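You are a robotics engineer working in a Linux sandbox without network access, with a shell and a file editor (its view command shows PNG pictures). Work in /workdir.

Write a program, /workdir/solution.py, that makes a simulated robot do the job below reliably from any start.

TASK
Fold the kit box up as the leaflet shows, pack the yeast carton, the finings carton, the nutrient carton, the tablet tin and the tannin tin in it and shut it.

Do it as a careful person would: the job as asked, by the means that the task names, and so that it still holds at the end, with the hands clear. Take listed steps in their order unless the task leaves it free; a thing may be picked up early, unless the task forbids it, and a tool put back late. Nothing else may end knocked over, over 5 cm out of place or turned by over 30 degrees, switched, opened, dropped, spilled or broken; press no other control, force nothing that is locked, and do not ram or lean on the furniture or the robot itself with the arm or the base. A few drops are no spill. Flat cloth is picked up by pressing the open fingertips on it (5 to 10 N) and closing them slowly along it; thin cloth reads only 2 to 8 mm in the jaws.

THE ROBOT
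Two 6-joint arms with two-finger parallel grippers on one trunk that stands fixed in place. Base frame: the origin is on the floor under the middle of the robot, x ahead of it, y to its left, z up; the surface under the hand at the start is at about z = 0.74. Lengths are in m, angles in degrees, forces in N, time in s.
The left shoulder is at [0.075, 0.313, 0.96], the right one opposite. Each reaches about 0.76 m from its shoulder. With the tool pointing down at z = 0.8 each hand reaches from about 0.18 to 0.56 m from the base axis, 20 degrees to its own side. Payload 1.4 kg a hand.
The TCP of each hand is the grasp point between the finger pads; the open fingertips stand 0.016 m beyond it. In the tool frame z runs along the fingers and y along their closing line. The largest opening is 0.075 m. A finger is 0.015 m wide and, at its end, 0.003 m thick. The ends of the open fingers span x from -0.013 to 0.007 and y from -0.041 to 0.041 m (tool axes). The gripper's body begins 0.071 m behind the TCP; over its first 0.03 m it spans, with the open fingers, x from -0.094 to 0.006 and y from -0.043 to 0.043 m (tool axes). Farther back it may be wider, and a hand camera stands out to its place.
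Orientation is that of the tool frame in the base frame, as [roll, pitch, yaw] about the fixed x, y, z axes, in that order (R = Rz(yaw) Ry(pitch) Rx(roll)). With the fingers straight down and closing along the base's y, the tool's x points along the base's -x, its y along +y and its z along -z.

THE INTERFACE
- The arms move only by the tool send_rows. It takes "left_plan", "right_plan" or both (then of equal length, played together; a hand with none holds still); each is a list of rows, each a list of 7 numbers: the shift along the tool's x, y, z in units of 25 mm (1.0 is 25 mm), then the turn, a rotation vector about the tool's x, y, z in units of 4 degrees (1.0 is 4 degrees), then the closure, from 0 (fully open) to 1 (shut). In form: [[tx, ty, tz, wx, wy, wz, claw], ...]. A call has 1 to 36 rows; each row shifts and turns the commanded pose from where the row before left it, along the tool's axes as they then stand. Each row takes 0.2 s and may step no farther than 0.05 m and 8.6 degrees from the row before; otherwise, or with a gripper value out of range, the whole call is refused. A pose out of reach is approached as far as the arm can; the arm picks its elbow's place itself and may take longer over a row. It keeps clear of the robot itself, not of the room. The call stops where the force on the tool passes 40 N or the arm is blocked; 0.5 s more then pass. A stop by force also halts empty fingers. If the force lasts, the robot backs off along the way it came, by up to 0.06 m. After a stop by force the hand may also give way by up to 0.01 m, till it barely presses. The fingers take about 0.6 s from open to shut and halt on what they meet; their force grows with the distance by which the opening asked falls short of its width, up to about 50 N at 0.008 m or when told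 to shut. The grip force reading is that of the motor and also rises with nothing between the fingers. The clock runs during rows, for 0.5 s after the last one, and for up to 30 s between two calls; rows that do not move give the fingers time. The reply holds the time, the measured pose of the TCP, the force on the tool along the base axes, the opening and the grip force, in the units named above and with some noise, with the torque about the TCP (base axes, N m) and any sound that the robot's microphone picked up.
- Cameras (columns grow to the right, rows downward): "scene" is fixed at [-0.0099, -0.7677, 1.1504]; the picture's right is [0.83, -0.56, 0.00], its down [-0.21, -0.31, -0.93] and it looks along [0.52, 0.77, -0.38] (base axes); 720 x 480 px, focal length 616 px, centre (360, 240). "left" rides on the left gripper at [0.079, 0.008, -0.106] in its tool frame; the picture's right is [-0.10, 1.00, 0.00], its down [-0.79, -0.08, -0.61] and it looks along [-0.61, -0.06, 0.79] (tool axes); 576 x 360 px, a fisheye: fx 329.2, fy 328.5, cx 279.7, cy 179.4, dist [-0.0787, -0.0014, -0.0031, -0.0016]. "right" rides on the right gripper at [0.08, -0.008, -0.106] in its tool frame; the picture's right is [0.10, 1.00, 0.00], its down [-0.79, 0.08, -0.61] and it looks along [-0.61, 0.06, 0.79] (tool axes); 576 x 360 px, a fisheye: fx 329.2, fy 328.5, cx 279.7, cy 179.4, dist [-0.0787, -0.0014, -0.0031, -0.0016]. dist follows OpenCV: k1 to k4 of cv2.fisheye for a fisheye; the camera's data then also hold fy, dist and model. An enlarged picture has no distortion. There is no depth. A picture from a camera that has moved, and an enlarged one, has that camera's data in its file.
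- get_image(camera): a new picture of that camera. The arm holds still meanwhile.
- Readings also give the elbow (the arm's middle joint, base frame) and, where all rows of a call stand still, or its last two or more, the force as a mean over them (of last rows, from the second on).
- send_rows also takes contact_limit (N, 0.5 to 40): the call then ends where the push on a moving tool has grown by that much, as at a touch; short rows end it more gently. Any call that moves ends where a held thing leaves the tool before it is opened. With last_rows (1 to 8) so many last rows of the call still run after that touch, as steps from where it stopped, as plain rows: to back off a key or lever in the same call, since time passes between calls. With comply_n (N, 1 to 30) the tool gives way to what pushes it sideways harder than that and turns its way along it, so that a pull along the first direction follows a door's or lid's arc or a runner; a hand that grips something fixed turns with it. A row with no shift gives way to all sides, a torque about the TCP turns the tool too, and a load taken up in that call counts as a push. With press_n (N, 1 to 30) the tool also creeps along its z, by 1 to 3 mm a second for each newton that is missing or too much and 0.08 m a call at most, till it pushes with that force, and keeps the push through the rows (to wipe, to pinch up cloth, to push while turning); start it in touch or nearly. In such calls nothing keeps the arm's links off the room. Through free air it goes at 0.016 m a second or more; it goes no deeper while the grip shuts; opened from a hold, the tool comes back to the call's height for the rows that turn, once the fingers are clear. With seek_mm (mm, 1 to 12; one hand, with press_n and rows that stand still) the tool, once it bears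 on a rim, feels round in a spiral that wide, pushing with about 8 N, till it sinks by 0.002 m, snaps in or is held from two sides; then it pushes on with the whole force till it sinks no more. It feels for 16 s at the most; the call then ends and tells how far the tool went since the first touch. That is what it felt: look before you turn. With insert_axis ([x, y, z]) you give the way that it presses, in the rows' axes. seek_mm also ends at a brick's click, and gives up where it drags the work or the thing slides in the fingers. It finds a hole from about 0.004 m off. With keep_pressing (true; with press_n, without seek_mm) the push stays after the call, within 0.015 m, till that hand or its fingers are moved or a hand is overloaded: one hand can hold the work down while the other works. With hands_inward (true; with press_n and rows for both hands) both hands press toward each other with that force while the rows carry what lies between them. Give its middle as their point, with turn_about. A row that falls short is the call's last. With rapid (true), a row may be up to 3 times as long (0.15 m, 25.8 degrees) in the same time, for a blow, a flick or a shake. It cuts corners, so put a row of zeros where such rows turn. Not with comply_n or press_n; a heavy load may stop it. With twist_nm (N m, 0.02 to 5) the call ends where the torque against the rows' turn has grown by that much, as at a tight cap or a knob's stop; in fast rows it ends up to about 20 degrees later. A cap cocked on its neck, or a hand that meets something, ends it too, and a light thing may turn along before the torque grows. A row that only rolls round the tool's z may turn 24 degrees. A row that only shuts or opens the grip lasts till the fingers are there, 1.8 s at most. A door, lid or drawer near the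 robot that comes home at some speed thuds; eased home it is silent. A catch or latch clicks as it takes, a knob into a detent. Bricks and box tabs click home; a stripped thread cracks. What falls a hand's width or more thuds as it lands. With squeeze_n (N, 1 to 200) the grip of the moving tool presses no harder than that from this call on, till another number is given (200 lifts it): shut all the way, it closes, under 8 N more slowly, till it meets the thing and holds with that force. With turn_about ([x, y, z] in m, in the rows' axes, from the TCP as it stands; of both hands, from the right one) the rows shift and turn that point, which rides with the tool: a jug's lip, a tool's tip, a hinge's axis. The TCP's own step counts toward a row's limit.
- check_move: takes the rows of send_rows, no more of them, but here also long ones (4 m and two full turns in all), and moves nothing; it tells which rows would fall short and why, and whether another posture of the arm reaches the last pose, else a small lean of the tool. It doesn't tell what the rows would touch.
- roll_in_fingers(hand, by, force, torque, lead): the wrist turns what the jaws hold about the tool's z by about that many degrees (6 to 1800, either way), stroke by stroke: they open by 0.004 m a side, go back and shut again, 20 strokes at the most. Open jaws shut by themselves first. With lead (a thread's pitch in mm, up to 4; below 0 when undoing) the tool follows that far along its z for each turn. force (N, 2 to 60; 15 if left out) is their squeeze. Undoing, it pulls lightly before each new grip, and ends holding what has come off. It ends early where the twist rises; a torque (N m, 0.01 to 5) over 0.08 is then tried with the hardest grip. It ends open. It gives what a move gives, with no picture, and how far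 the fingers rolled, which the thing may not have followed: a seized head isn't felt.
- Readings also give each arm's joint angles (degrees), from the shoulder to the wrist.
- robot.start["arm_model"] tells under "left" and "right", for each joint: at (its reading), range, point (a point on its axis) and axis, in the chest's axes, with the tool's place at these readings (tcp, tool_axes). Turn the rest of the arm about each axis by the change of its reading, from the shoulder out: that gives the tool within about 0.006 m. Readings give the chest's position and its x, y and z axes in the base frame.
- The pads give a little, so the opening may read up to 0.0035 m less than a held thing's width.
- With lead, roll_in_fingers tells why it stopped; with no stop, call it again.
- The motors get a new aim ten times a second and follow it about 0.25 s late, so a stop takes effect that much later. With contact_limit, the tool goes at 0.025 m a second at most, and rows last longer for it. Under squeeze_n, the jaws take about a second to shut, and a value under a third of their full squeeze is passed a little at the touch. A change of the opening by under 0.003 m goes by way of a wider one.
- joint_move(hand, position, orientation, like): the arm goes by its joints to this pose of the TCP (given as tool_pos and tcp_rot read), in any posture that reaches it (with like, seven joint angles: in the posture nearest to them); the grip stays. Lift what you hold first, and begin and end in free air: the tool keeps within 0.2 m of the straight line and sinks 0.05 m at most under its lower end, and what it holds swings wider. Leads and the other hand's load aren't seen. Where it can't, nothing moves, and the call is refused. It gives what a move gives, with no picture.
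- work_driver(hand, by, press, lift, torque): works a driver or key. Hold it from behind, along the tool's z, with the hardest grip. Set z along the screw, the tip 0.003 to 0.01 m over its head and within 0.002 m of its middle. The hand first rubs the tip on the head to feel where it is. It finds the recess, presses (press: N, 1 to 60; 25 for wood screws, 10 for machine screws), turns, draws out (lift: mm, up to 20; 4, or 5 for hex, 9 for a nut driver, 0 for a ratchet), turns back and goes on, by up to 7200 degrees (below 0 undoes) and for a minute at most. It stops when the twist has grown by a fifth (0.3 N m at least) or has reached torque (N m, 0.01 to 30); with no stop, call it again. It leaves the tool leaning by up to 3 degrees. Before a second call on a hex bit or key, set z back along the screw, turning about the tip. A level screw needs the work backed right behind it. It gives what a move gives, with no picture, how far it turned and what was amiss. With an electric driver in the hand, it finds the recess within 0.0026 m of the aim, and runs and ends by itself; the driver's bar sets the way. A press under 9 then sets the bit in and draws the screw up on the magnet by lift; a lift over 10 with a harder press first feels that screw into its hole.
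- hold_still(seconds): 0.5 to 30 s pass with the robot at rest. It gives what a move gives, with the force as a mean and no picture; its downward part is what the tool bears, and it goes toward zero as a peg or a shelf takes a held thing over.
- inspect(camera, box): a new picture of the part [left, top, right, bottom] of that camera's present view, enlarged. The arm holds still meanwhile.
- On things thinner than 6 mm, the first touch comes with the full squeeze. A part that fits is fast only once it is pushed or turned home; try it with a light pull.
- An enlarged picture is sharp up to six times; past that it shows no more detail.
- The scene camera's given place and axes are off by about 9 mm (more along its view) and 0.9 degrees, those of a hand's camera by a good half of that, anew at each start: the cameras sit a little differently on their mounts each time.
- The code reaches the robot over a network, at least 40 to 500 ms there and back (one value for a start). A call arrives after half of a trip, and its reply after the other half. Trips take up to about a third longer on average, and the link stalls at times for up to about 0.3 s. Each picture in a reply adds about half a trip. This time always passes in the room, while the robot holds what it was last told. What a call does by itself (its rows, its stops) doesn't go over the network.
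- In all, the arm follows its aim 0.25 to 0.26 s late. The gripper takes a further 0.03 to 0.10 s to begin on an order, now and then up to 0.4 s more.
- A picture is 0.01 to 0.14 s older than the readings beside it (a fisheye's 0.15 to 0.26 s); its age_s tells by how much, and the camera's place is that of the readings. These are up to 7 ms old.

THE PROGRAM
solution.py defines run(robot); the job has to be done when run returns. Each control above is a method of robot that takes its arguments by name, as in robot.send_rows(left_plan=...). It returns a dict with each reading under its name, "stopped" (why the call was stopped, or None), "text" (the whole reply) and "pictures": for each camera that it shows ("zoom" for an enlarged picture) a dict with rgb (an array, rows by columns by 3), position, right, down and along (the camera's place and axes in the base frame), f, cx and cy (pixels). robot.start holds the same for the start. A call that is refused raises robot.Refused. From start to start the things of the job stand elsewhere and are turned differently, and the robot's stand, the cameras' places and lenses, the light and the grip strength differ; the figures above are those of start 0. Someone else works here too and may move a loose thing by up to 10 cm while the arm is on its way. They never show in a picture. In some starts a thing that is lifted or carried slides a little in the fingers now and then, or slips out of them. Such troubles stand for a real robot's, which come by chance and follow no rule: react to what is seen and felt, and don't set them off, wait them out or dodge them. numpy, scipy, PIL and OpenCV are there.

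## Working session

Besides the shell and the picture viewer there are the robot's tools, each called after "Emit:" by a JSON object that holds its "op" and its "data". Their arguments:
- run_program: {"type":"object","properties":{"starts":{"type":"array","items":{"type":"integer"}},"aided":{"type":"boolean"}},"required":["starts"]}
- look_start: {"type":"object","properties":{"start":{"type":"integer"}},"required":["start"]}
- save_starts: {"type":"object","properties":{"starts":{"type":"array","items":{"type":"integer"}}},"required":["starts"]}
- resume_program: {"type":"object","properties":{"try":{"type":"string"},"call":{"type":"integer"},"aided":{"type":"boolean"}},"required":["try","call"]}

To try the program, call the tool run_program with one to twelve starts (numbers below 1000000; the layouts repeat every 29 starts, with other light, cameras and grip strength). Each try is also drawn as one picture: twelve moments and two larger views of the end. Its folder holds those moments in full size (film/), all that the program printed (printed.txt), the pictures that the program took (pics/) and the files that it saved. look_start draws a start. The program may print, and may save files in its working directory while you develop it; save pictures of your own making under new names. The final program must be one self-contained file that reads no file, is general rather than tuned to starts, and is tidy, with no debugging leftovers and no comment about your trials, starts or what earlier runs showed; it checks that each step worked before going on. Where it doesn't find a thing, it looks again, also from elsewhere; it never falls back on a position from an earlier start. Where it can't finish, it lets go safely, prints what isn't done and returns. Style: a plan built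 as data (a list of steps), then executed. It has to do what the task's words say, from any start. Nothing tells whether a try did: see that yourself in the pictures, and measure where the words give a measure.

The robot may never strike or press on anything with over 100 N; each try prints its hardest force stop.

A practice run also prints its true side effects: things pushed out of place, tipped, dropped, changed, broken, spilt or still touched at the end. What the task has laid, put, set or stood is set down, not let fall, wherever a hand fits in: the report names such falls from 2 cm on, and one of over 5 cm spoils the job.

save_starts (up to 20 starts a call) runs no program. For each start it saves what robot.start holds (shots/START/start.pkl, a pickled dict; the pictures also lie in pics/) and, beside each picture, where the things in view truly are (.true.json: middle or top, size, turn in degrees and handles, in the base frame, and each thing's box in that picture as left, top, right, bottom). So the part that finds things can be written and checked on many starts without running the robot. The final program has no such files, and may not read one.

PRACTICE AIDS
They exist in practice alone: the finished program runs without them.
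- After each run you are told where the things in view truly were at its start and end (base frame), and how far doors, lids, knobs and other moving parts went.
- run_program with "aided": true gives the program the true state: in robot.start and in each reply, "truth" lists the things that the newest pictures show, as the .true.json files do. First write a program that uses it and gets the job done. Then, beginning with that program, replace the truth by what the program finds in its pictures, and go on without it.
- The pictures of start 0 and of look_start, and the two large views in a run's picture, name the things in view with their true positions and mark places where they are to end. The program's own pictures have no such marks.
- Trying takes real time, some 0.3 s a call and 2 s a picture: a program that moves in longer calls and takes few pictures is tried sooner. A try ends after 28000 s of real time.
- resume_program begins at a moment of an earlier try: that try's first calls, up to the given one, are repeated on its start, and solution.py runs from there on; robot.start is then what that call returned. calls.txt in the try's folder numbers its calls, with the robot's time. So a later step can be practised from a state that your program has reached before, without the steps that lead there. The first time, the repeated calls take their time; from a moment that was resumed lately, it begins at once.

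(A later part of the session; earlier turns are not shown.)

```bash
cd /workdir/dev; sed -n 266,560p steps.py
```

```text
        """The finger lies on the front wall's inner edge, between it and the flap, and reaches this far past that edge."""
        point = -0.0725 + 0.052j + 0.003 * heading(28) + depth * heading(-62)
        return self.finger(point, 28, self.OPEN, 0.0, pull * heading(118))

    def lid(self, share):
        """The lid's angle at this share of the way."""
        radius, elevation, _ = self.stage(share)
        length, flap = FLAP_Y - LID_Y, FLAP_END - FLAP_Y
        return 90 - elevation - np.degrees(np.arccos(min(1, (length ** 2 + radius ** 2 - flap ** 2) / (2 * length * radius))))

    def measure(self, arm):
        """The radius and elevation that the finger's catching point has."""
        tool = inv(self.frame) @ arm.tool()
        return self.polar(complex(*apply(tool, [0, np.sign(tool[1, 1]) * (arm.opening / 2 + 0.0064), TIP - self.CATCH])[1:]))


def heading(degrees):
    return np.exp(1j * np.radians(degrees))


ROLLED = {'front': 90, 'top': 88, 'inner': 92, 'front ear+': 90, 'front ear-': 90, 'side+': 89, 'side-': 89}
SHUT = {'back': 88, 'lid': 92}
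# name: its width, the places along its crease to work at, the farthest that it is bent
FLAPS = {'side+': (0.0485, (0.0, -0.025, 0.025), 140), 'side-': (0.0485, (0.0, -0.025, 0.025), 140),
         'wing+': (0.04, (0.222, 0.205), 140), 'wing-': (0.04, (0.222, 0.205), 140),
         'flap': (0.04, (0.0, -0.03, 0.03), 108), 'top': (0.0543, (0.018, -0.018, 0.036, -0.036), 140), 'front': (0.0525, (0.018, -0.018), 60)}


# ---------------------------------------------------------------- the work
# how a hand may hold the card down: lean, swing, camera side
HOLDS = [(lean, swing, side) for lean, swings, sides in ((20, (0, 30, -20), (1, -1, 0)), (26, (0, 15, -15), (0,)), (32, (0, 30, -20), (1, -1)), (45, (0,), (1, -1)))
         for swing in swings for side in sides]
GOOD = 0.15      # ease beyond this is of no use
SLANTS = np.array([hand(np.zeros(3), [a, b, -1], turn(UP, yaw) @ [1, 0, 0])
                   for a, b, yaw in itertools.product(*[np.linspace(-0.8, 0.8, 5)] * 2, range(0, 360, 30))])


class Option:
    """One way for an arm to do a piece of work, as a few of its poses."""

    def __init__(self, arm, ways, box, touch=(), cost=0.0, margin=0.0, **how):
        self.arm, self.ways, self.cost, self.how = arm, ways, cost, how
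        self.cap = GOOD
        self.keep_off(panel_slabs(box, touch), margin)

    def keep_off(self, slabs, margin=0.0):
        skin, links = skin_points(self.ways), Room.postures(self.arm, self.ways)[1][:, GIRTH > 0]
        self.cap = min([self.cap] + [10 * min(slab.distance(skin).min(), slab.distance(links).min() - GIRTH.max()) - 10 * margin + 0.02
                                     for slab in slabs])

    def rate(self, room, motions=np.eye(4)[None]):
        return np.minimum(room.ease(self.arm, self.ways, motions), self.cap) - self.cost


class Job:
    def __init__(self, robot, mover, box):
        self.robot, self.mover, self.box, self.room = robot, mover, box, Room()
        self.left, self.right = mover.arms['left'], mover.arms['right']
        self.arms, self.tried = (self.right, self.left), Counter()

    # ---- getting about
    def other(self, arm):
        return self.right if arm is self.left else self.left

    def cloud(self, arm):
        return self.room.postures(arm, [Way(arm.tool(), arm.opening)])[1]

    def travel(self, arm, way, margin=0.008):
        """Up, over and down to a way in free air, by the lowest route that is clear of the box by this margin."""
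        mover, here, other = self.mover, self.mover.here(arm), self.cloud(self.other(arm))
        slabs, routes = panel_slabs(self.box), []
        for clear in (0.05, 0.085, 0.12, 0.16, 0.2, 0.24):
            ends = [lifted(w, max(0.0, self.box.table + clear - hand_points(w.tool, w.opening)[:, 2].min())) for w in (here, way)]
            first, last = (arm.solve(w.tool, seed_for(arm, w.tool))[0] for w in ends)
            route = [Way(arm.chain.forward(first + (last - first) * s), way.opening) for s in np.linspace(0.04, 0.96, 16)]
            points = self.room.postures(arm, route)[1]
            ease = min([0.1, self.room.ease(arm, route)[0] + 0.03, self.room.apart(points, other),
                        10 * (points[..., 2].min() - self.box.table - 0.02)]
                       + [10 * ((slab.distance(points) - GIRTH).min() - margin) for slab in slabs])
            routes.append((ease - 0.3 * clear, first, last))
            if ease > 0.06:
                break
        _, first, last = max(routes, key=lambda route: route[0])
        if gap(here.tool, arm.chain.forward(first))[0] > 0.003:
            mover.line(arm, Way(arm.chain.forward(first), here.opening), free=True)
        mover.swing(arm, last, way.opening)
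        if gap(way.tool, arm.chain.forward(last))[0] > 0.002:
            mover.line(arm, way, 0.012, free=True)

    def park(self, arm):
        """Draw the arm up and aside."""
        way = Way(hand([0.29, 0.5 if arm is self.left else -0.52, self.box.table + 0.18], -UP, [-1, 0, 0]), arm.asked)
        if gap(way.tool, arm.tool())[0] > 0.03:
            self.travel(arm, way)

    def make_way(self, option):
        """Park the other arm if it is in this option's way."""
        other = self.other(option.arm)
        if self.room.apart(self.room.postures(option.arm, option.ways)[1], self.cloud(other)) < 0.7:
            self.park(other)

    def best(self, options):
        return max(options, key=lambda option: option.rate(self.room)[0])

    def best_pair(self, holds, works):
        """The hold and the work, for one arm each, that go best together."""
        rates = {option: option.rate(self.room)[0] for option in holds + works}
        clouds = {option: self.room.postures(option.arm, [option.ways[-1], lifted(option.ways[-1], -0.07)] if option in holds else option.ways)[1]
                  for option in rates}
        best = (-np.inf, None, None)
        for hold, work in sorted(((h, w) for h in holds for w in works if h.arm is not w.arm), key=lambda p: -min(rates[p[0]], rates[p[1]])):
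            least, both = min(rates[hold], rates[work]), 0.05 * (rates[hold] + rates[work])
            if least + both > best[0]:
                score = min(least, self.room.apart(clouds[hold], clouds[work]) - hold.cost - work.cost) + both
                best = max(best, (score, hold, work), key=lambda pair: pair[0])
        self.robot.say('pair', best[0], rates[best[1]], rates[best[2]])
        return best[1:]

    # ---- looking
    def view(self, arm, target, distances, worth):
        """Take the hand's camera to the free place round the target that is worth the most; returns its picture and pose."""
        slants = SLANTS[SLANTS[:, 2, :3] @ SIGHT < -0.62]
        tools, eye = np.concatenate([slants] * len(distances)), [Way(np.eye(4), FULL_OPENING)]
        tools[:, :3, 3] = target - np.concatenate([slants[:, :3, :3] @ (distance * SIGHT + arm.seat[:3, 3]) for distance in distances])
        points, other = self.room.postures(arm, eye, tools)[1], self.cloud(self.other(arm))[0]
        gaps = [slab.distance(points) - GIRTH - 0.03 for slab in panel_slabs(self.box)] + [points[..., 2] - self.box.table - 0.07]
        gaps += [cKDTree(other[part]).query(points)[0] - GIRTH - GIRTH[part].max() - 0.05 for part in (GIRTH == 0, GIRTH > 0)]
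        ease = np.minimum(self.room.ease(arm, eye, tools) - 0.08, 10 * np.hstack(gaps).min(1))
        score = 20 * np.minimum(ease, 0) - 0.35 * np.abs(arm.chain.inverse(tools)[0] - arm.joints()).max(1)
        near = np.argsort(-score)[:max(10, min(150, (ease > -0.03).sum()))]
        best = near[np.argmax(score[near] + worth(tools[near] @ arm.mount()))]
        self.travel(arm, Way(tools[best], FULL_OPENING))
        return self.robot.get_image(camera=arm.side)['pictures'][arm.side], arm.camera()

    def sight(self, arm, hinges, earlier):
        """A sighting of the box that shows these hinges well, from another side than the earlier ones."""
        box, blockers = self.box, self.cloud(self.other(arm))[0]
        middles = [apply(box.panel(name), [*np.mean(PANELS[name][3], 0), 0]) for name in hinges or ['floor']]
        target = 0.6 * np.mean(middles, 0) + 0.4 * apply(box.frame(), [0, 0, 0.02])

        def worth(cameras):
            apart = [np.linalg.norm(cameras[:, :3, 3] - sighting.camera[:3, 3], axis=1) for sighting in earlier]
            return view_worth(box, hinges, arm.lens, cameras, blockers) + 7 * np.min(apart + [np.full(len(cameras), 0.22)], 0)
        return Sighting(*self.view(arm, target, (0.27, 0.33), worth), self.cloud(arm)[0], blockers)

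    def locate(self, arm, expected=()):
        """Look at the box from two or more places, till its place and its angles are sure; expected holds those just worked on."""
        box, sightings = self.box, []
        box.angles.update(expected)
        before, hinges = copy.deepcopy(box), [name for name in expected if name not in box.fixed]
        for count in range(1, 6):
            sightings.append(self.sight(arm, hinges, sightings))
            if count > 1:
                fit, sure = fit_box(before, sightings, expected)
                box.place = fit.place
                box.angles.update(zip(HINGES, fit.angles))
                self.robot.say('fit', fit.agreement, sure, fit.doubtful())
                hinges = fit.doubtful() or hinges
                if sure and not fit.doubtful() or count > 3 and fit.agreement > 0.33:
                    break

    # ---- moving the box to where the arms work well
    def motions(self):
        """Shifts and turns of the box that keep it on the free table, and what each costs."""
        centre, points = self.box.frame()[:3, 3], footprint(self.box)
        steps = np.array(list(itertools.product(np.arange(-0.14, 0.15, 0.02), np.arange(-0.12, 0.25, 0.03), range(-40, 41, 10))))
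        turns = Rotation.from_euler('z', steps[:, 2:], degrees=True).as_matrix()
        motions = np.tile(np.eye(4), (len(steps), 1, 1))
        motions[:, :3, :3], motions[:, :3, 3] = turns, centre + steps * [1, 1, 0] - turns @ centre
        moved = points @ turns.transpose(0, 2, 1) + motions[:, None, :3, 3]
        now, end = self.room.margin(points).min(), self.room.margin(moved).min(1)
        fits = (end >= min(now, 0.01)) & (self.room.margin((moved + points) / 2).min(1) >= min(now, 0.01) - 0.005)
        length = np.linalg.norm(steps * [1, 1, 0.002], axis=1)
        cost = np.where(length > 1e-6, 0.03 + 0.2 * length, 0.0) + 2 * np.maximum(0, 0.03 - end)
        return motions[fits], cost[fits]

    def arrange(self, *choices):
        """Slide the box to where one of the choices goes best; each is a list of needs, each need a list of options."""
        def rate(motions):
            return np.max([np.min([np.max([option.rate(self.room, motions) for option in need], 0) for need in needs], 0)
                           for needs in choices], 0)
        grips = [Option(arm, [lifted(way, 0.04), way], self.box, (name,), abs(lean) / 1000, move=self.slide)
                 for name in ('side+', 'side-') if self.box.angles[name] > 50 and self.lid_angle() < 80
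                 for arm in self.arms
                 for way, lean in [(wall_grip(self.box, name, 0.0, side, lean), lean) for side in (1, -1) for lean in (0, -30, 30)]]
        if rate(np.eye(4)[None])[0] > 0.07 and self.room.margin(footprint(self.box)).min() > 0.008:
            return False
        grips = [grip for grip in grips + self.drag_options() if grip.rate(self.room)[0] > -0.05]
        if not grips:
            return False
        motions, cost = self.motions()
        if grips[0].how['move'] == self.drag:
            motions, cost = (part[motions[:, 0, 0] > 0.999] for part in (motions, cost))
        holds = np.array([np.minimum(grip.rate(self.room, motions), grip.rate(self.room)) for grip in grips])
        chosen = np.argmax(np.minimum(rate(motions), holds.max(0) + 0.12) - cost)
        self.robot.say('arrange', rate(np.eye(4)[None]), rate(motions[[chosen]]), (apply(motions[chosen], self.box.frame()[:3, 3]) - self.box.frame()[:3, 3]) * 1000, np.degrees(rotvec(motions[chosen][:3, :3])[2]))
        if np.allclose(motions[chosen], np.eye(4)):
            return False
        grip, motion = grips[np.argmax(holds[:, chosen])], motions[chosen]
        self.park(self.other(grip.arm))
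        grip.how['move'](grip, motion)
        self.box.set_frame(motion @ self.box.frame())
        self.locate(grip.arm)
        return True

    def drag_options(self):
        """While no wall stands, the open fingertips press on the floor to move the blank."""
        if max(self.box.angles['side+'], self.box.angles['side-']) > 50:
            return []
        ways = [Way(self.box.frame() @ hand([x, y, CARD], -UP, turn(UP, yaw) @ [1, 0, 0]), 0.07)
                for x, y, yaw in itertools.product((0.0, -0.04, 0.04), (0.055,), range(0, 360, 90))]
        return [Option(arm, [lifted(way, 0.04), way], self.box, move=self.drag) for arm in self.arms for way in ways]

    def drag(self, grip, motion):
        arm, mover, (above, way) = grip.arm, self.mover, grip.ways
        self.travel(arm, above)
        mover.line(arm, lifted(way, 0.006), 0.012, free=True)
        start, end = Way(way.tool, way.opening, -6 * UP), Way(motion @ way.tool, way.opening, -6 * UP)
        mover.follow(arm, [lifted(way, 0.002), Way(way.tool, way.opening, -3 * UP), start])
        shift = (end.tool - start.tool)[:3, 3]
        start.force = end.force = start.force + 2 * shift / (np.linalg.norm(shift) + 0.005)
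        mover.follow(arm, between(start, end, 0.008, 2.5), rest=3)
        self.let_up(arm)

    def take_wall(self, grip):
        arm, (above, way) = grip.arm, grip.ways[:2]
        self.travel(arm, above)
        self.mover.line(arm, way, 0.012, free=True)
        self.mover.trim(arm, 0.002)
        self.squeeze(arm, Way(way.tool, 0.0), 20)

    def leave_wall(self, arm, way):
        self.mover.follow(arm, [way], rest=4)
        self.mover.line(arm, Way(way.tool @ pose(position=(0, 0, -0.05)), way.opening), free=True)

    def slide(self, grip, motion):
        arm, mover, way = grip.arm, self.mover, grip.ways[1]
        self.take_wall(grip)
        start, end = Way(lifted(way, 0.003).tool, 0.0), Way(motion @ lifted(way, 0.003).tool, 0.0)
        mover.follow(arm, [start] + between(start, end, 0.01, 3), rest=2)
        mover.trim(arm, 0.003, 1)
        self.leave_wall(arm, Way(motion @ way.tool, 0.03))

    # ---- folding a flap with one hand
    def flap_options(self, name):
        options = []
        for arm, along, side, lean in itertools.product(self.arms, FLAPS[name][1], (1, -1), (42, 36, 30) if name == 'top' else (49, 42, 35)):
            if name in ('top', 'front') and along * side < 0:
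                continue
            c = Crease(self.box, name, along, side)
            ways = [c.way(0, 0.06, lift=0.045), c.way(-6, 0.06), c.way(lean + 2, 0.045), c.way(lean, 0.003)]
            if name == 'front':
                c.pin = -0.014
                ways = [c.way(0, FULL_OPENING, lift=0.06), c.way(-6, 0.06), c.way(lean + 2, 0.053)]
            elif self.folded(name) > 66:
                c.pin, lean = FLAPS[name][0] + 0.006, min(lean, 42)
                ways[2:] = [c.way(lean - 4, 0.05), c.way(lean - 4, 0.02)]
            touch = {'top': ('top', 'inner'), 'front': ('front', 'top', 'inner', 'front ear+', 'front ear-')}.get(name, (name,))
            kind = (name, arm.side, along, side)
            cost = (42 - lean) / 300 if name == 'top' else (49 - lean) / 140 + abs(along - np.mean(FLAPS[name][1])) / 3
            options.append(Option(arm, ways, self.box, touch, cost + 0.012 * self.tried[kind], crease=c, lean=lean, kind=kind))
        return options

    def squeeze(self, arm, way, force):
        self.mover.follow(arm, [way], rest=6, squeeze_n=force)

    def stroke(self, arm, name, crease, lean):
        """Grip a flap between its edge and its crease, and lean the hand toward the parent panel."""
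        mover, length, rest = self.mover, FLAPS[name][0], self.folded(name)
        flat, reach = rest < 20, length * np.cos(np.radians(rest))
        crease.frame, crease.level, crease.pin = self.box.frame(), 0.0, 0.009
        wide = reach + crease.pin + 0.008 + min(rest, 30) / 10000
        if name == 'front':
            crease.pin, wide = -0.014, FULL_OPENING
            mover.line(arm, crease.way(-2.8, wide, lift=0.014), free=True)
            crease.pin = 0.011
        mover.line(arm, crease.way(-2.8, wide, lift=0.007), 0.006, free=True)
        mover.trim(arm)
        mover.follow(arm, [crease.way(-2.8, wide, lift=0.003), crease.way(-2.8, wide, lift=0.001)]
                     + [crease.way(-2.8, wide, force, 0.4) for force in (3, 3, 6, 12)])
        press, share = (21, 0.8 if name == 'front' else 0.45) if flat else (14, 0.7)
        crease.pin, crease.level, tilt = crease.measure(arm)
        arm.rebase(crease.way(tilt, wide))
        mover.follow(arm, [crease.way(tilt, wide, press, share)])
        press -= np.clip(arm.force[2] - press - 1, 0, 6)
        crease.pin, ask = 0.003, reach - (0.005 if name == 'top' and flat else 0.007 if rest < 25 else 0.01)
        self.squeeze(arm, crease.way(tilt, reach - 0.002, press, share, pull=2 * flat, ask=ask), 20)
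        while flat and arm.opening > reach + 0.001 and share > 0.2:
            share -= 0.16
            mover.follow(arm, [crease.way(tilt, reach - 0.002, press, share, ask=ask)], rest=3)
        leaned = 0
        crease.pin, span = crease.measure(arm)[0], arm.opening
        if not flat or span > reach - 0.0055:
            leaned = min(lean, FLAPS[name][2] - np.degrees(np.arccos(min(1, span / length))))
            mover.follow(arm, [crease.way(tilt, span, press, 0.8, pull=2 * flat, ask=ask)]
```

```bash
cd /workdir/dev; sed -n 560,840p steps.py
```

```text
            mover.follow(arm, [crease.way(tilt, span, press, 0.8, pull=2 * flat, ask=ask)]
                         + [crease.way(tilt + t, span, press - t * (press - 10) / 50, 1, pull=2 * flat, ask=ask)
                            for t in np.linspace(2, leaned + 3, 10)])
        if name not in ('top', 'front') and rest > 16:
            leaned, ask = self.close_on(arm, name, crease, leaned, lean, ask)
        (crease.pin, height, tilt), span = crease.measure(arm), arm.opening
        if span < 0.006:
            back, held = -6, arm.tool()
            mover.follow(arm, [Way(crease.turned(t - tilt) @ held, 0.0, -3 * UP) for t in np.linspace(tilt, back, 8)])
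        else:
            back = max(0.0, leaned - 22 - rest / 3)
            mover.follow(arm, [crease.way(t, span, 6, ask=ask) for t in np.linspace(leaned, back, 7)])
        crease.level = max(crease.level, min(crease.measure(arm)[1], 0.02))
        crease.pin, wide = crease.measure(arm)[0], span + 0.024
        crease.pin += 0.008
        mover.follow(arm, [crease.way(back, span + (wide - span) * s, lift=lift, ask=min(wide, FULL_OPENING))
                           for s, lift in ((0.4, 0.002), (1, 0.006), (1, 0.012))]
                     + [crease.way(back * (1 - s), wide, lift=0.012 + 0.036 * s, ask=min(wide, FULL_OPENING)) for s in (0.25, 0.5, 0.75, 1)])

    def close_on(self, arm, name, crease, leaned, lean, ask):
        """Close the jaws step by step, so that the outer one sweeps the flap up; returns the hand's lean and the opening asked."""
        length, _, farthest = FLAPS[name]
        crease.pin = crease.measure(arm)[0]
        while arm.opening > 0.005:
            span, held, ask = arm.opening, ask, max(0.0, min(ask - 0.004, arm.opening - 0.012))
            crease.pin += 0.001
            tilts = np.linspace(leaned, min(lean, farthest - np.degrees(np.arccos(ask / length))), 4)[1:]
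            if tilts[-1] < leaned:
                self.mover.follow(arm, [crease.way(t, span, 9, ask=held) for t in tilts])
            leaned = tilts[-1]
            self.squeeze(arm, crease.way(leaned + 1, max(0.003, ask + 0.003), 9, ask=ask), 30)
            if arm.opening > span - 0.004:
                break
        return leaned, ask

    def overfold(self, arm, name, crease, lean):
        """Pin the parent panel well inside the crease and close the jaws, so that the flap goes far past upright."""
        mover, length, rest = self.mover, FLAPS[name][0], self.folded(name)
        crease.frame, crease.level, crease.pin = self.box.frame(), 0.0, length + 0.007
        tilts = np.linspace(14, max(14, crease.sweeping(length, rest, lean)[0] - 6), 20)
        pins = (0.072 - length * np.cos(np.radians(rest - tilts))) / np.cos(np.radians(tilts))
        tilt = tilts[(pins >= crease.pin) | (tilts == tilts[0])][-1]
        crease.pin = min(crease.pin, pins[tilts == tilt][0])
        mover.line(arm, crease.way(0, FULL_OPENING, lift=0.06), free=True)
        mover.follow(arm, [crease.way(tilt * s, FULL_OPENING, lift=0.006 + 0.054 * (1 - s)) for s in np.linspace(0.15, 1, 7)], free=True)
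        mover.follow(arm, [crease.way(tilt, FULL_OPENING, lift=0.002)] + [crease.way(tilt, FULL_OPENING, force) for force in (3, 8, 14)])
        crease.pin = crease.measure(arm)[0]

        def holding(fold):
            return crease.way(*crease.sweeping(length, fold, lean), np.interp(fold, [110, 150], [14, 22]), np.interp(fold, [120, 165], [1, 0.4]))
        first = next(fold for fold in np.arange(rest + 5, 122, 3) if fold > 112 or crease.sweeping(length, fold, lean)[1] < FULL_OPENING)
        if mover.follow(arm, between(mover.here(arm), holding(first)) + [holding(fold) for fold in np.linspace(first, 122, 4)[1:]], squeeze_n=25):
            mover.follow(arm, [holding(122)] * 2)
        crease.pin = crease.measure(arm)[0]
        for fold in (145, 160, 170):
            self.squeeze(arm, holding(fold), 25)
        crease.pin = crease.measure(arm)[0]
        mover.follow(arm, [crease.way(t, min(span, FULL_OPENING), 5) for t, span in
                           [crease.sweeping(length, fold, lean) for fold in (135, 115, 95)] + [(22, FULL_OPENING), (15, FULL_OPENING)]]
                     + [crease.way(15 * (1 - s), FULL_OPENING, lift=0.06 * s) for s in (0.1, 0.25, 0.5, 0.75, 1)])

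    def folded(self, name):
        return self.box.angles[name] + (self.box.angles['inner'] if name == 'top' else 0)

    def fold_flap(self, name, least):
        """Crease a flap, stroke by stroke, till it rests at this angle or more."""
        for _ in range(16):
            rest = self.folded(name)
            if rest > least:
                return True
            self.arrange([self.flap_options(name)])
            option = self.best(self.flap_options(name))
            arm, crease, lean = option.arm, option.how['crease'], option.how['lean']
            self.robot.say(name, option.how['kind'], lean, option.rate(self.room))
            self.make_way(option)
            self.travel(arm, option.ways[0])
            if rest > 66:
                self.overfold(arm, name, crease, lean)
                least, expected = least - 1, max(rest, 88)
            else:
                self.stroke(arm, name, crease, lean)
                expected = max(rest, min(rest + 15 if rest < 16 else 75, 0.55 * FLAPS[name][2]))
            self.locate(arm, {'top': expected - self.box.angles['inner'], 'inner': self.box.angles['inner']} if name == 'top' else {name: expected})
            if self.folded(name) < rest + 3:
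                self.tried[option.how['kind']] += 1
                least -= rest > least - 6
        return False

    def fold_sides(self, least):
        """The side wall that is the easier to get at comes first; the box can then be moved by it."""
        names = sorted(('side+', 'side-'), key=lambda name: -self.best(self.flap_options(name)).rate(self.room)[0])
        return all(self.fold_flap(name, least) for name in names)

    # ---- work for two hands
    def own_side(self, arm):
        """The way along the box's y toward this arm's side."""
        return (1 if arm is self.left else -1) * np.sign(np.cos(self.box.place[2]))

    def hold_options(self, points, cost=0.0, holds=HOLDS):
        options = []
        for arm, point, (lean, swing, side) in itertools.product(self.arms, points, holds):
            away, kind = turn(UP, swing if arm is self.left else -swing) @ [0, self.own_side(arm), 0], (arm.side, lean, swing, side)
            options.append(Option(arm, hold_ways(self.box, point, away, lean, side), self.box, (), lean / 5000 + cost + 0.04 * self.tried[kind],
                                  0.007, kind=kind))
        best = {arm: max(option.cap - option.cost for option in options if option.arm is arm) for arm in self.arms}
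        return [option for option in options if option.cap - option.cost > best[option.arm] - 0.1]

    def hold_down(self, hold, force, above=0.012):
        """Press the shut fingertips on the flat card; tells whether they got there."""
        def at(lift, press=0.0):
            return Way(lifted(hold.ways[-1], lift).tool, 0.0, [0, 0, -press])
        arm = hold.arm
        self.robot.say('hold', hold.how, hold.cap, apply(inv(self.box.frame()) @ hold.ways[-1].tool, [0, 0, TIP]) * 1000)
        self.make_way(hold)
        self.travel(arm, at(above))
        stopped = self.mover.follow(arm, [at(lift) for lift in np.arange(above - 0.006, 0.004, -0.006)]
                                    + [at(0.002), at(0, 3), at(0, 3), at(0, force / 2), at(0, force)], rest=2)
        if not stopped and abs(arm.force[2] - force) > 3:
            self.mover.follow(arm, [at(0, 2 * force - arm.force[2])], rest=2)
        miss = apply(arm.tool(), [0, 0, TIP]) - apply(hold.ways[-1].tool, [0, 0, TIP])
        if stopped or miss[2] > 0.009 or np.linalg.norm(miss) > 0.022:
            self.robot.say('hold failed', miss * 1000)
            self.tried[hold.how.get('kind')] += 1
            self.let_up(arm)
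            self.locate(arm)
            return False
        return True

    def let_up(self, arm):
        here = arm.tool()
        away = unit(UP - here[:3, 2])
        self.mover.follow(arm, [Way(pose(position=away * lift) @ here, arm.asked) for lift in (0.004, 0.012, 0.03, 0.05, 0.07)])

    def ear_options(self, name, flat):
        options = []
        spans = ((90, 150), (90, 90), (150, 150), (45, 45)) if flat else ((0, 90), (25, 90), (0, 55), (25, 55))
        for arm, side, (rank, turns), lean in itertools.product(self.arms, (1, -1), enumerate(spans), (0, 20)):
            how = (flat, side, turns, lean * self.own_side(arm))
            options.append(Option(arm, ear_ways(self.box, name, *how, True), self.box, (name, PANELS[name][0])[:1 + flat],
                                  rank / 80 + lean / 700 + 0.03 * self.tried[name, arm.side, how], how=how))
        return options

    def turn_ear(self, name, least=62):
        """One hand holds the floor down, the other sweeps the ear in."""
        flat = least > 70

        def holds():
            return self.hold_options([(0, y) for y in (-0.055, -0.025, 0.0, 0.025, 0.055)])
        for attempt in range(5):
            if self.box.angles[name] > least - 2 * attempt:
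                return True
            inner, works = holds(), self.ear_options(name, flat)
            self.arrange(*[[[hold for hold in inner if hold.arm is not arm], [work for work in works if work.arm is arm]] for arm in self.arms])
            outer = [] if flat else self.hold_options([(0, y) for y in (-0.165, -0.11, 0.11, 0.17)], 0.15)
            hold, work = self.best_pair(holds() + outer, self.ear_options(name, flat))
            arm = work.arm
            self.robot.say(name, arm.side, work.how['how'], work.cap)
            if not self.hold_down(hold, 18):
                continue
            self.tried[name, arm.side, work.how['how']] += 1
            self.travel(arm, work.ways[0])
            ways = ear_ways(self.box, name, *work.how['how'])
            self.mover.line(arm, ways[1], 0.012, free=True)
            self.mover.follow(arm, ways[2:8])
            self.mover.follow(arm, ways[8:-6])
            self.mover.follow(arm, ways[-6:])
            self.let_up(hold.arm)
            self.park(hold.arm)
            self.locate(arm, {name: 93 if flat else 68})
        return self.box.angles[name] > least - 10

    def front_options(self, hinge, rest, ends):
        """Ways for the arm before the box to get a finger under a wall; ends gives the poses that follow."""
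        options = []
        for arm, side, along in itertools.product(self.arms, (1, -1), (0.0, -0.025, 0.025) if hinge == -END_Y else (-0.045, -0.03, 0.03, 0.045)):
            if self.own_side(arm) < 0:
                front = Front(self.box, along, side, hinge)
                options.append(Option(arm, front.nearing(rest)[::2] + ends(front), self.box,
                                      ('inner', 'top', 'front', 'front ear+', 'front ear-'), abs(along) * (hinge == -END_Y), front=front))
        return options

    def pulling_options(self):
        return [Option(arm, [inner_grip(self.box, along, side, front, 0.03) for front in (0, 52)], self.box, ('inner', 'top', 'front'),
                       abs(along), how=(along, side))
                for arm, side, along in itertools.product(self.arms, (1, -1), (0.0, -0.025, 0.025)) if self.own_side(arm) < 0]

    def pull_front(self):
        """Lift the front wall off the table by the inner wall that stands on it."""
        mover, work, rest = self.mover, self.best(self.pulling_options()), self.box.angles['front']
        arm, backed = work.arm, pose(position=(0, 0, -0.04))
        self.robot.say('pull', work.how, work.rate(self.room))

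        def grip(*how):
            return inner_grip(self.box, *work.how['how'], *how)
        self.travel(arm, Way(grip(rest).tool @ backed, 0.036))
        mover.line(arm, grip(rest, 0.036), 0.01, free=True)
        self.squeeze(arm, grip(rest), 45)
        mover.follow(arm, [grip(front, 0.0, np.interp(front, [rest, 20], [2, 5.5])) for front in np.linspace(rest + 3, 54, 13)], rest=2)
        mover.follow(arm, [grip(front, 0.0, (front - 30) / 6) for front in np.linspace(50, 30, 6)] + [grip(30, 0.036)], rest=4)
        mover.line(arm, Way(grip(30).tool @ backed, 0.036), free=True)
        self.locate(arm, {'front': 28, 'top': self.box.angles['top'], 'inner': self.box.angles['inner']})

    def steer(self, arm, front, goal):
        """Correct the push by how far the wall is off its goal; returns the wall's angle."""
        angle, radius = front.measure(arm)
        front.push = np.clip(front.push + (angle - goal) * 0.1, -5, 5)
        self.robot.say('   goal', goal, 'est', angle, 'r', radius * 1000, 'push', front.push)
        return angle

    def hold_for(self, places, holds, works, *needs):
        """The arm behind the box holds the card down at one of the places, for one of the works; returns that work, or None."""
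        def options():
            return [hold for hold in self.hold_options(places, holds=holds) if self.own_side(hold.arm) > 0]
        self.arrange([options(), works(), *needs])
        hold, work = self.best_pair(options(), works())
        return work if self.hold_down(hold, 20) else None

    def push_up(self, work, rest, goal):
        """Get a finger under the wall and push it up to the goal."""
        arm, front, angle = work.arm, work.how['front'], rest
        front.frame = self.box.frame()
        self.robot.say('push up', front.along, front.camera_side)
        self.travel(arm, front.nearing(rest)[0])
        for way in front.nearing(rest)[1:]:
            self.mover.line(arm, way, 0.01, free=True)
        for mark in np.arange(goal, rest + 12, -13)[::-1]:
            self.mover.follow(arm, [front.raising(a, rest) for a in np.linspace(angle, mark, int((mark - angle) / 4) + 2)[1:]])
            angle = mark
            self.steer(arm, front, mark)
        return arm, front

    def crease_top(self, least):
        """Bend the crease at the front wall's top; a push square to the inner wall leaves that wall's own crease as it is."""
        for attempt in range(4):
            if self.folded('top') > least - 2 * attempt or not self.fold_flap('top', 13):
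                break
            rest, goal = self.folded('top'), 118 + 3 * attempt
            work = self.hold_for([(x, -0.106) for x in (0.0, 0.01, -0.01)], [hold for hold in HOLDS if not hold[2]],
                                 lambda: self.front_options(TOP_Y, rest, lambda front: [front.raising(80, rest), front.raising(goal, rest)]))
            if not work:
                continue
            arm, front = self.push_up(work, rest, goal)
            for _ in range(2):
                if self.steer(arm, front, goal) < goal - 5:
                    self.mover.follow(arm, [front.raising(goal, rest)] * 2)
            front.push = 0.0
            self.mover.follow(arm, [front.raising(angle, 70) for angle in np.linspace(goal, 58, 10)] + front.nearing(55)[1::-1])
            self.let_up(self.other(arm))
            self.park(self.other(arm))
            self.locate(arm, {'top': 64 - self.box.angles['inner'], 'inner': self.box.angles['inner']})
        return self.folded('top') > least - 8

    def roll_front(self):
        """Raise the front wall, roll its inner wall in and lock the tabs."""
        angles = self.box.angles

        def works():
            return self.front_options(-END_Y, max(angles['front'], 25), lambda front: [front.rolling(front.STEEP), front.rolling(30), front.rolling(2, 0.015)])
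        for attempt in range(7):
            if 'front' in self.box.fixed or attempt > 2 and not self.fold_flap('front', 15):
                break
            work = self.hold_for([(0, y) for y in (-0.015, 0.005, 0.025)], HOLDS, works, *[self.pulling_options()] * (angles['front'] < 15))
            if not work:
                continue
            if angles['front'] < 15:
                self.pull_front()
            if angles['front'] < 15:
                self.let_up(self.other(work.arm))
                continue
            arm, front = work.arm, work.how['front']
            if angles['front'] > 78 and self.folded('top') > 155:
                self.travel(arm, front.astride(0.018, 0.04, 0.075))
                self.mover.line(arm, front.astride(0.018, 0.04, 0.02), 0.01)
                locked = self.lock_front(arm, front)
            else:
                self.mover.clicks = 0
                self.push_up(work, angles['front'], 80)
                locked = self.straddle(arm, front) and self.lock_front(arm, front)
            height = front.height(arm)
            self.mover.follow(arm, [front.astride(0.012, opening, height) for opening in [arm.opening + 0.004] * 3 + [0.034] * 3])
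            self.let_up(self.other(arm))
```

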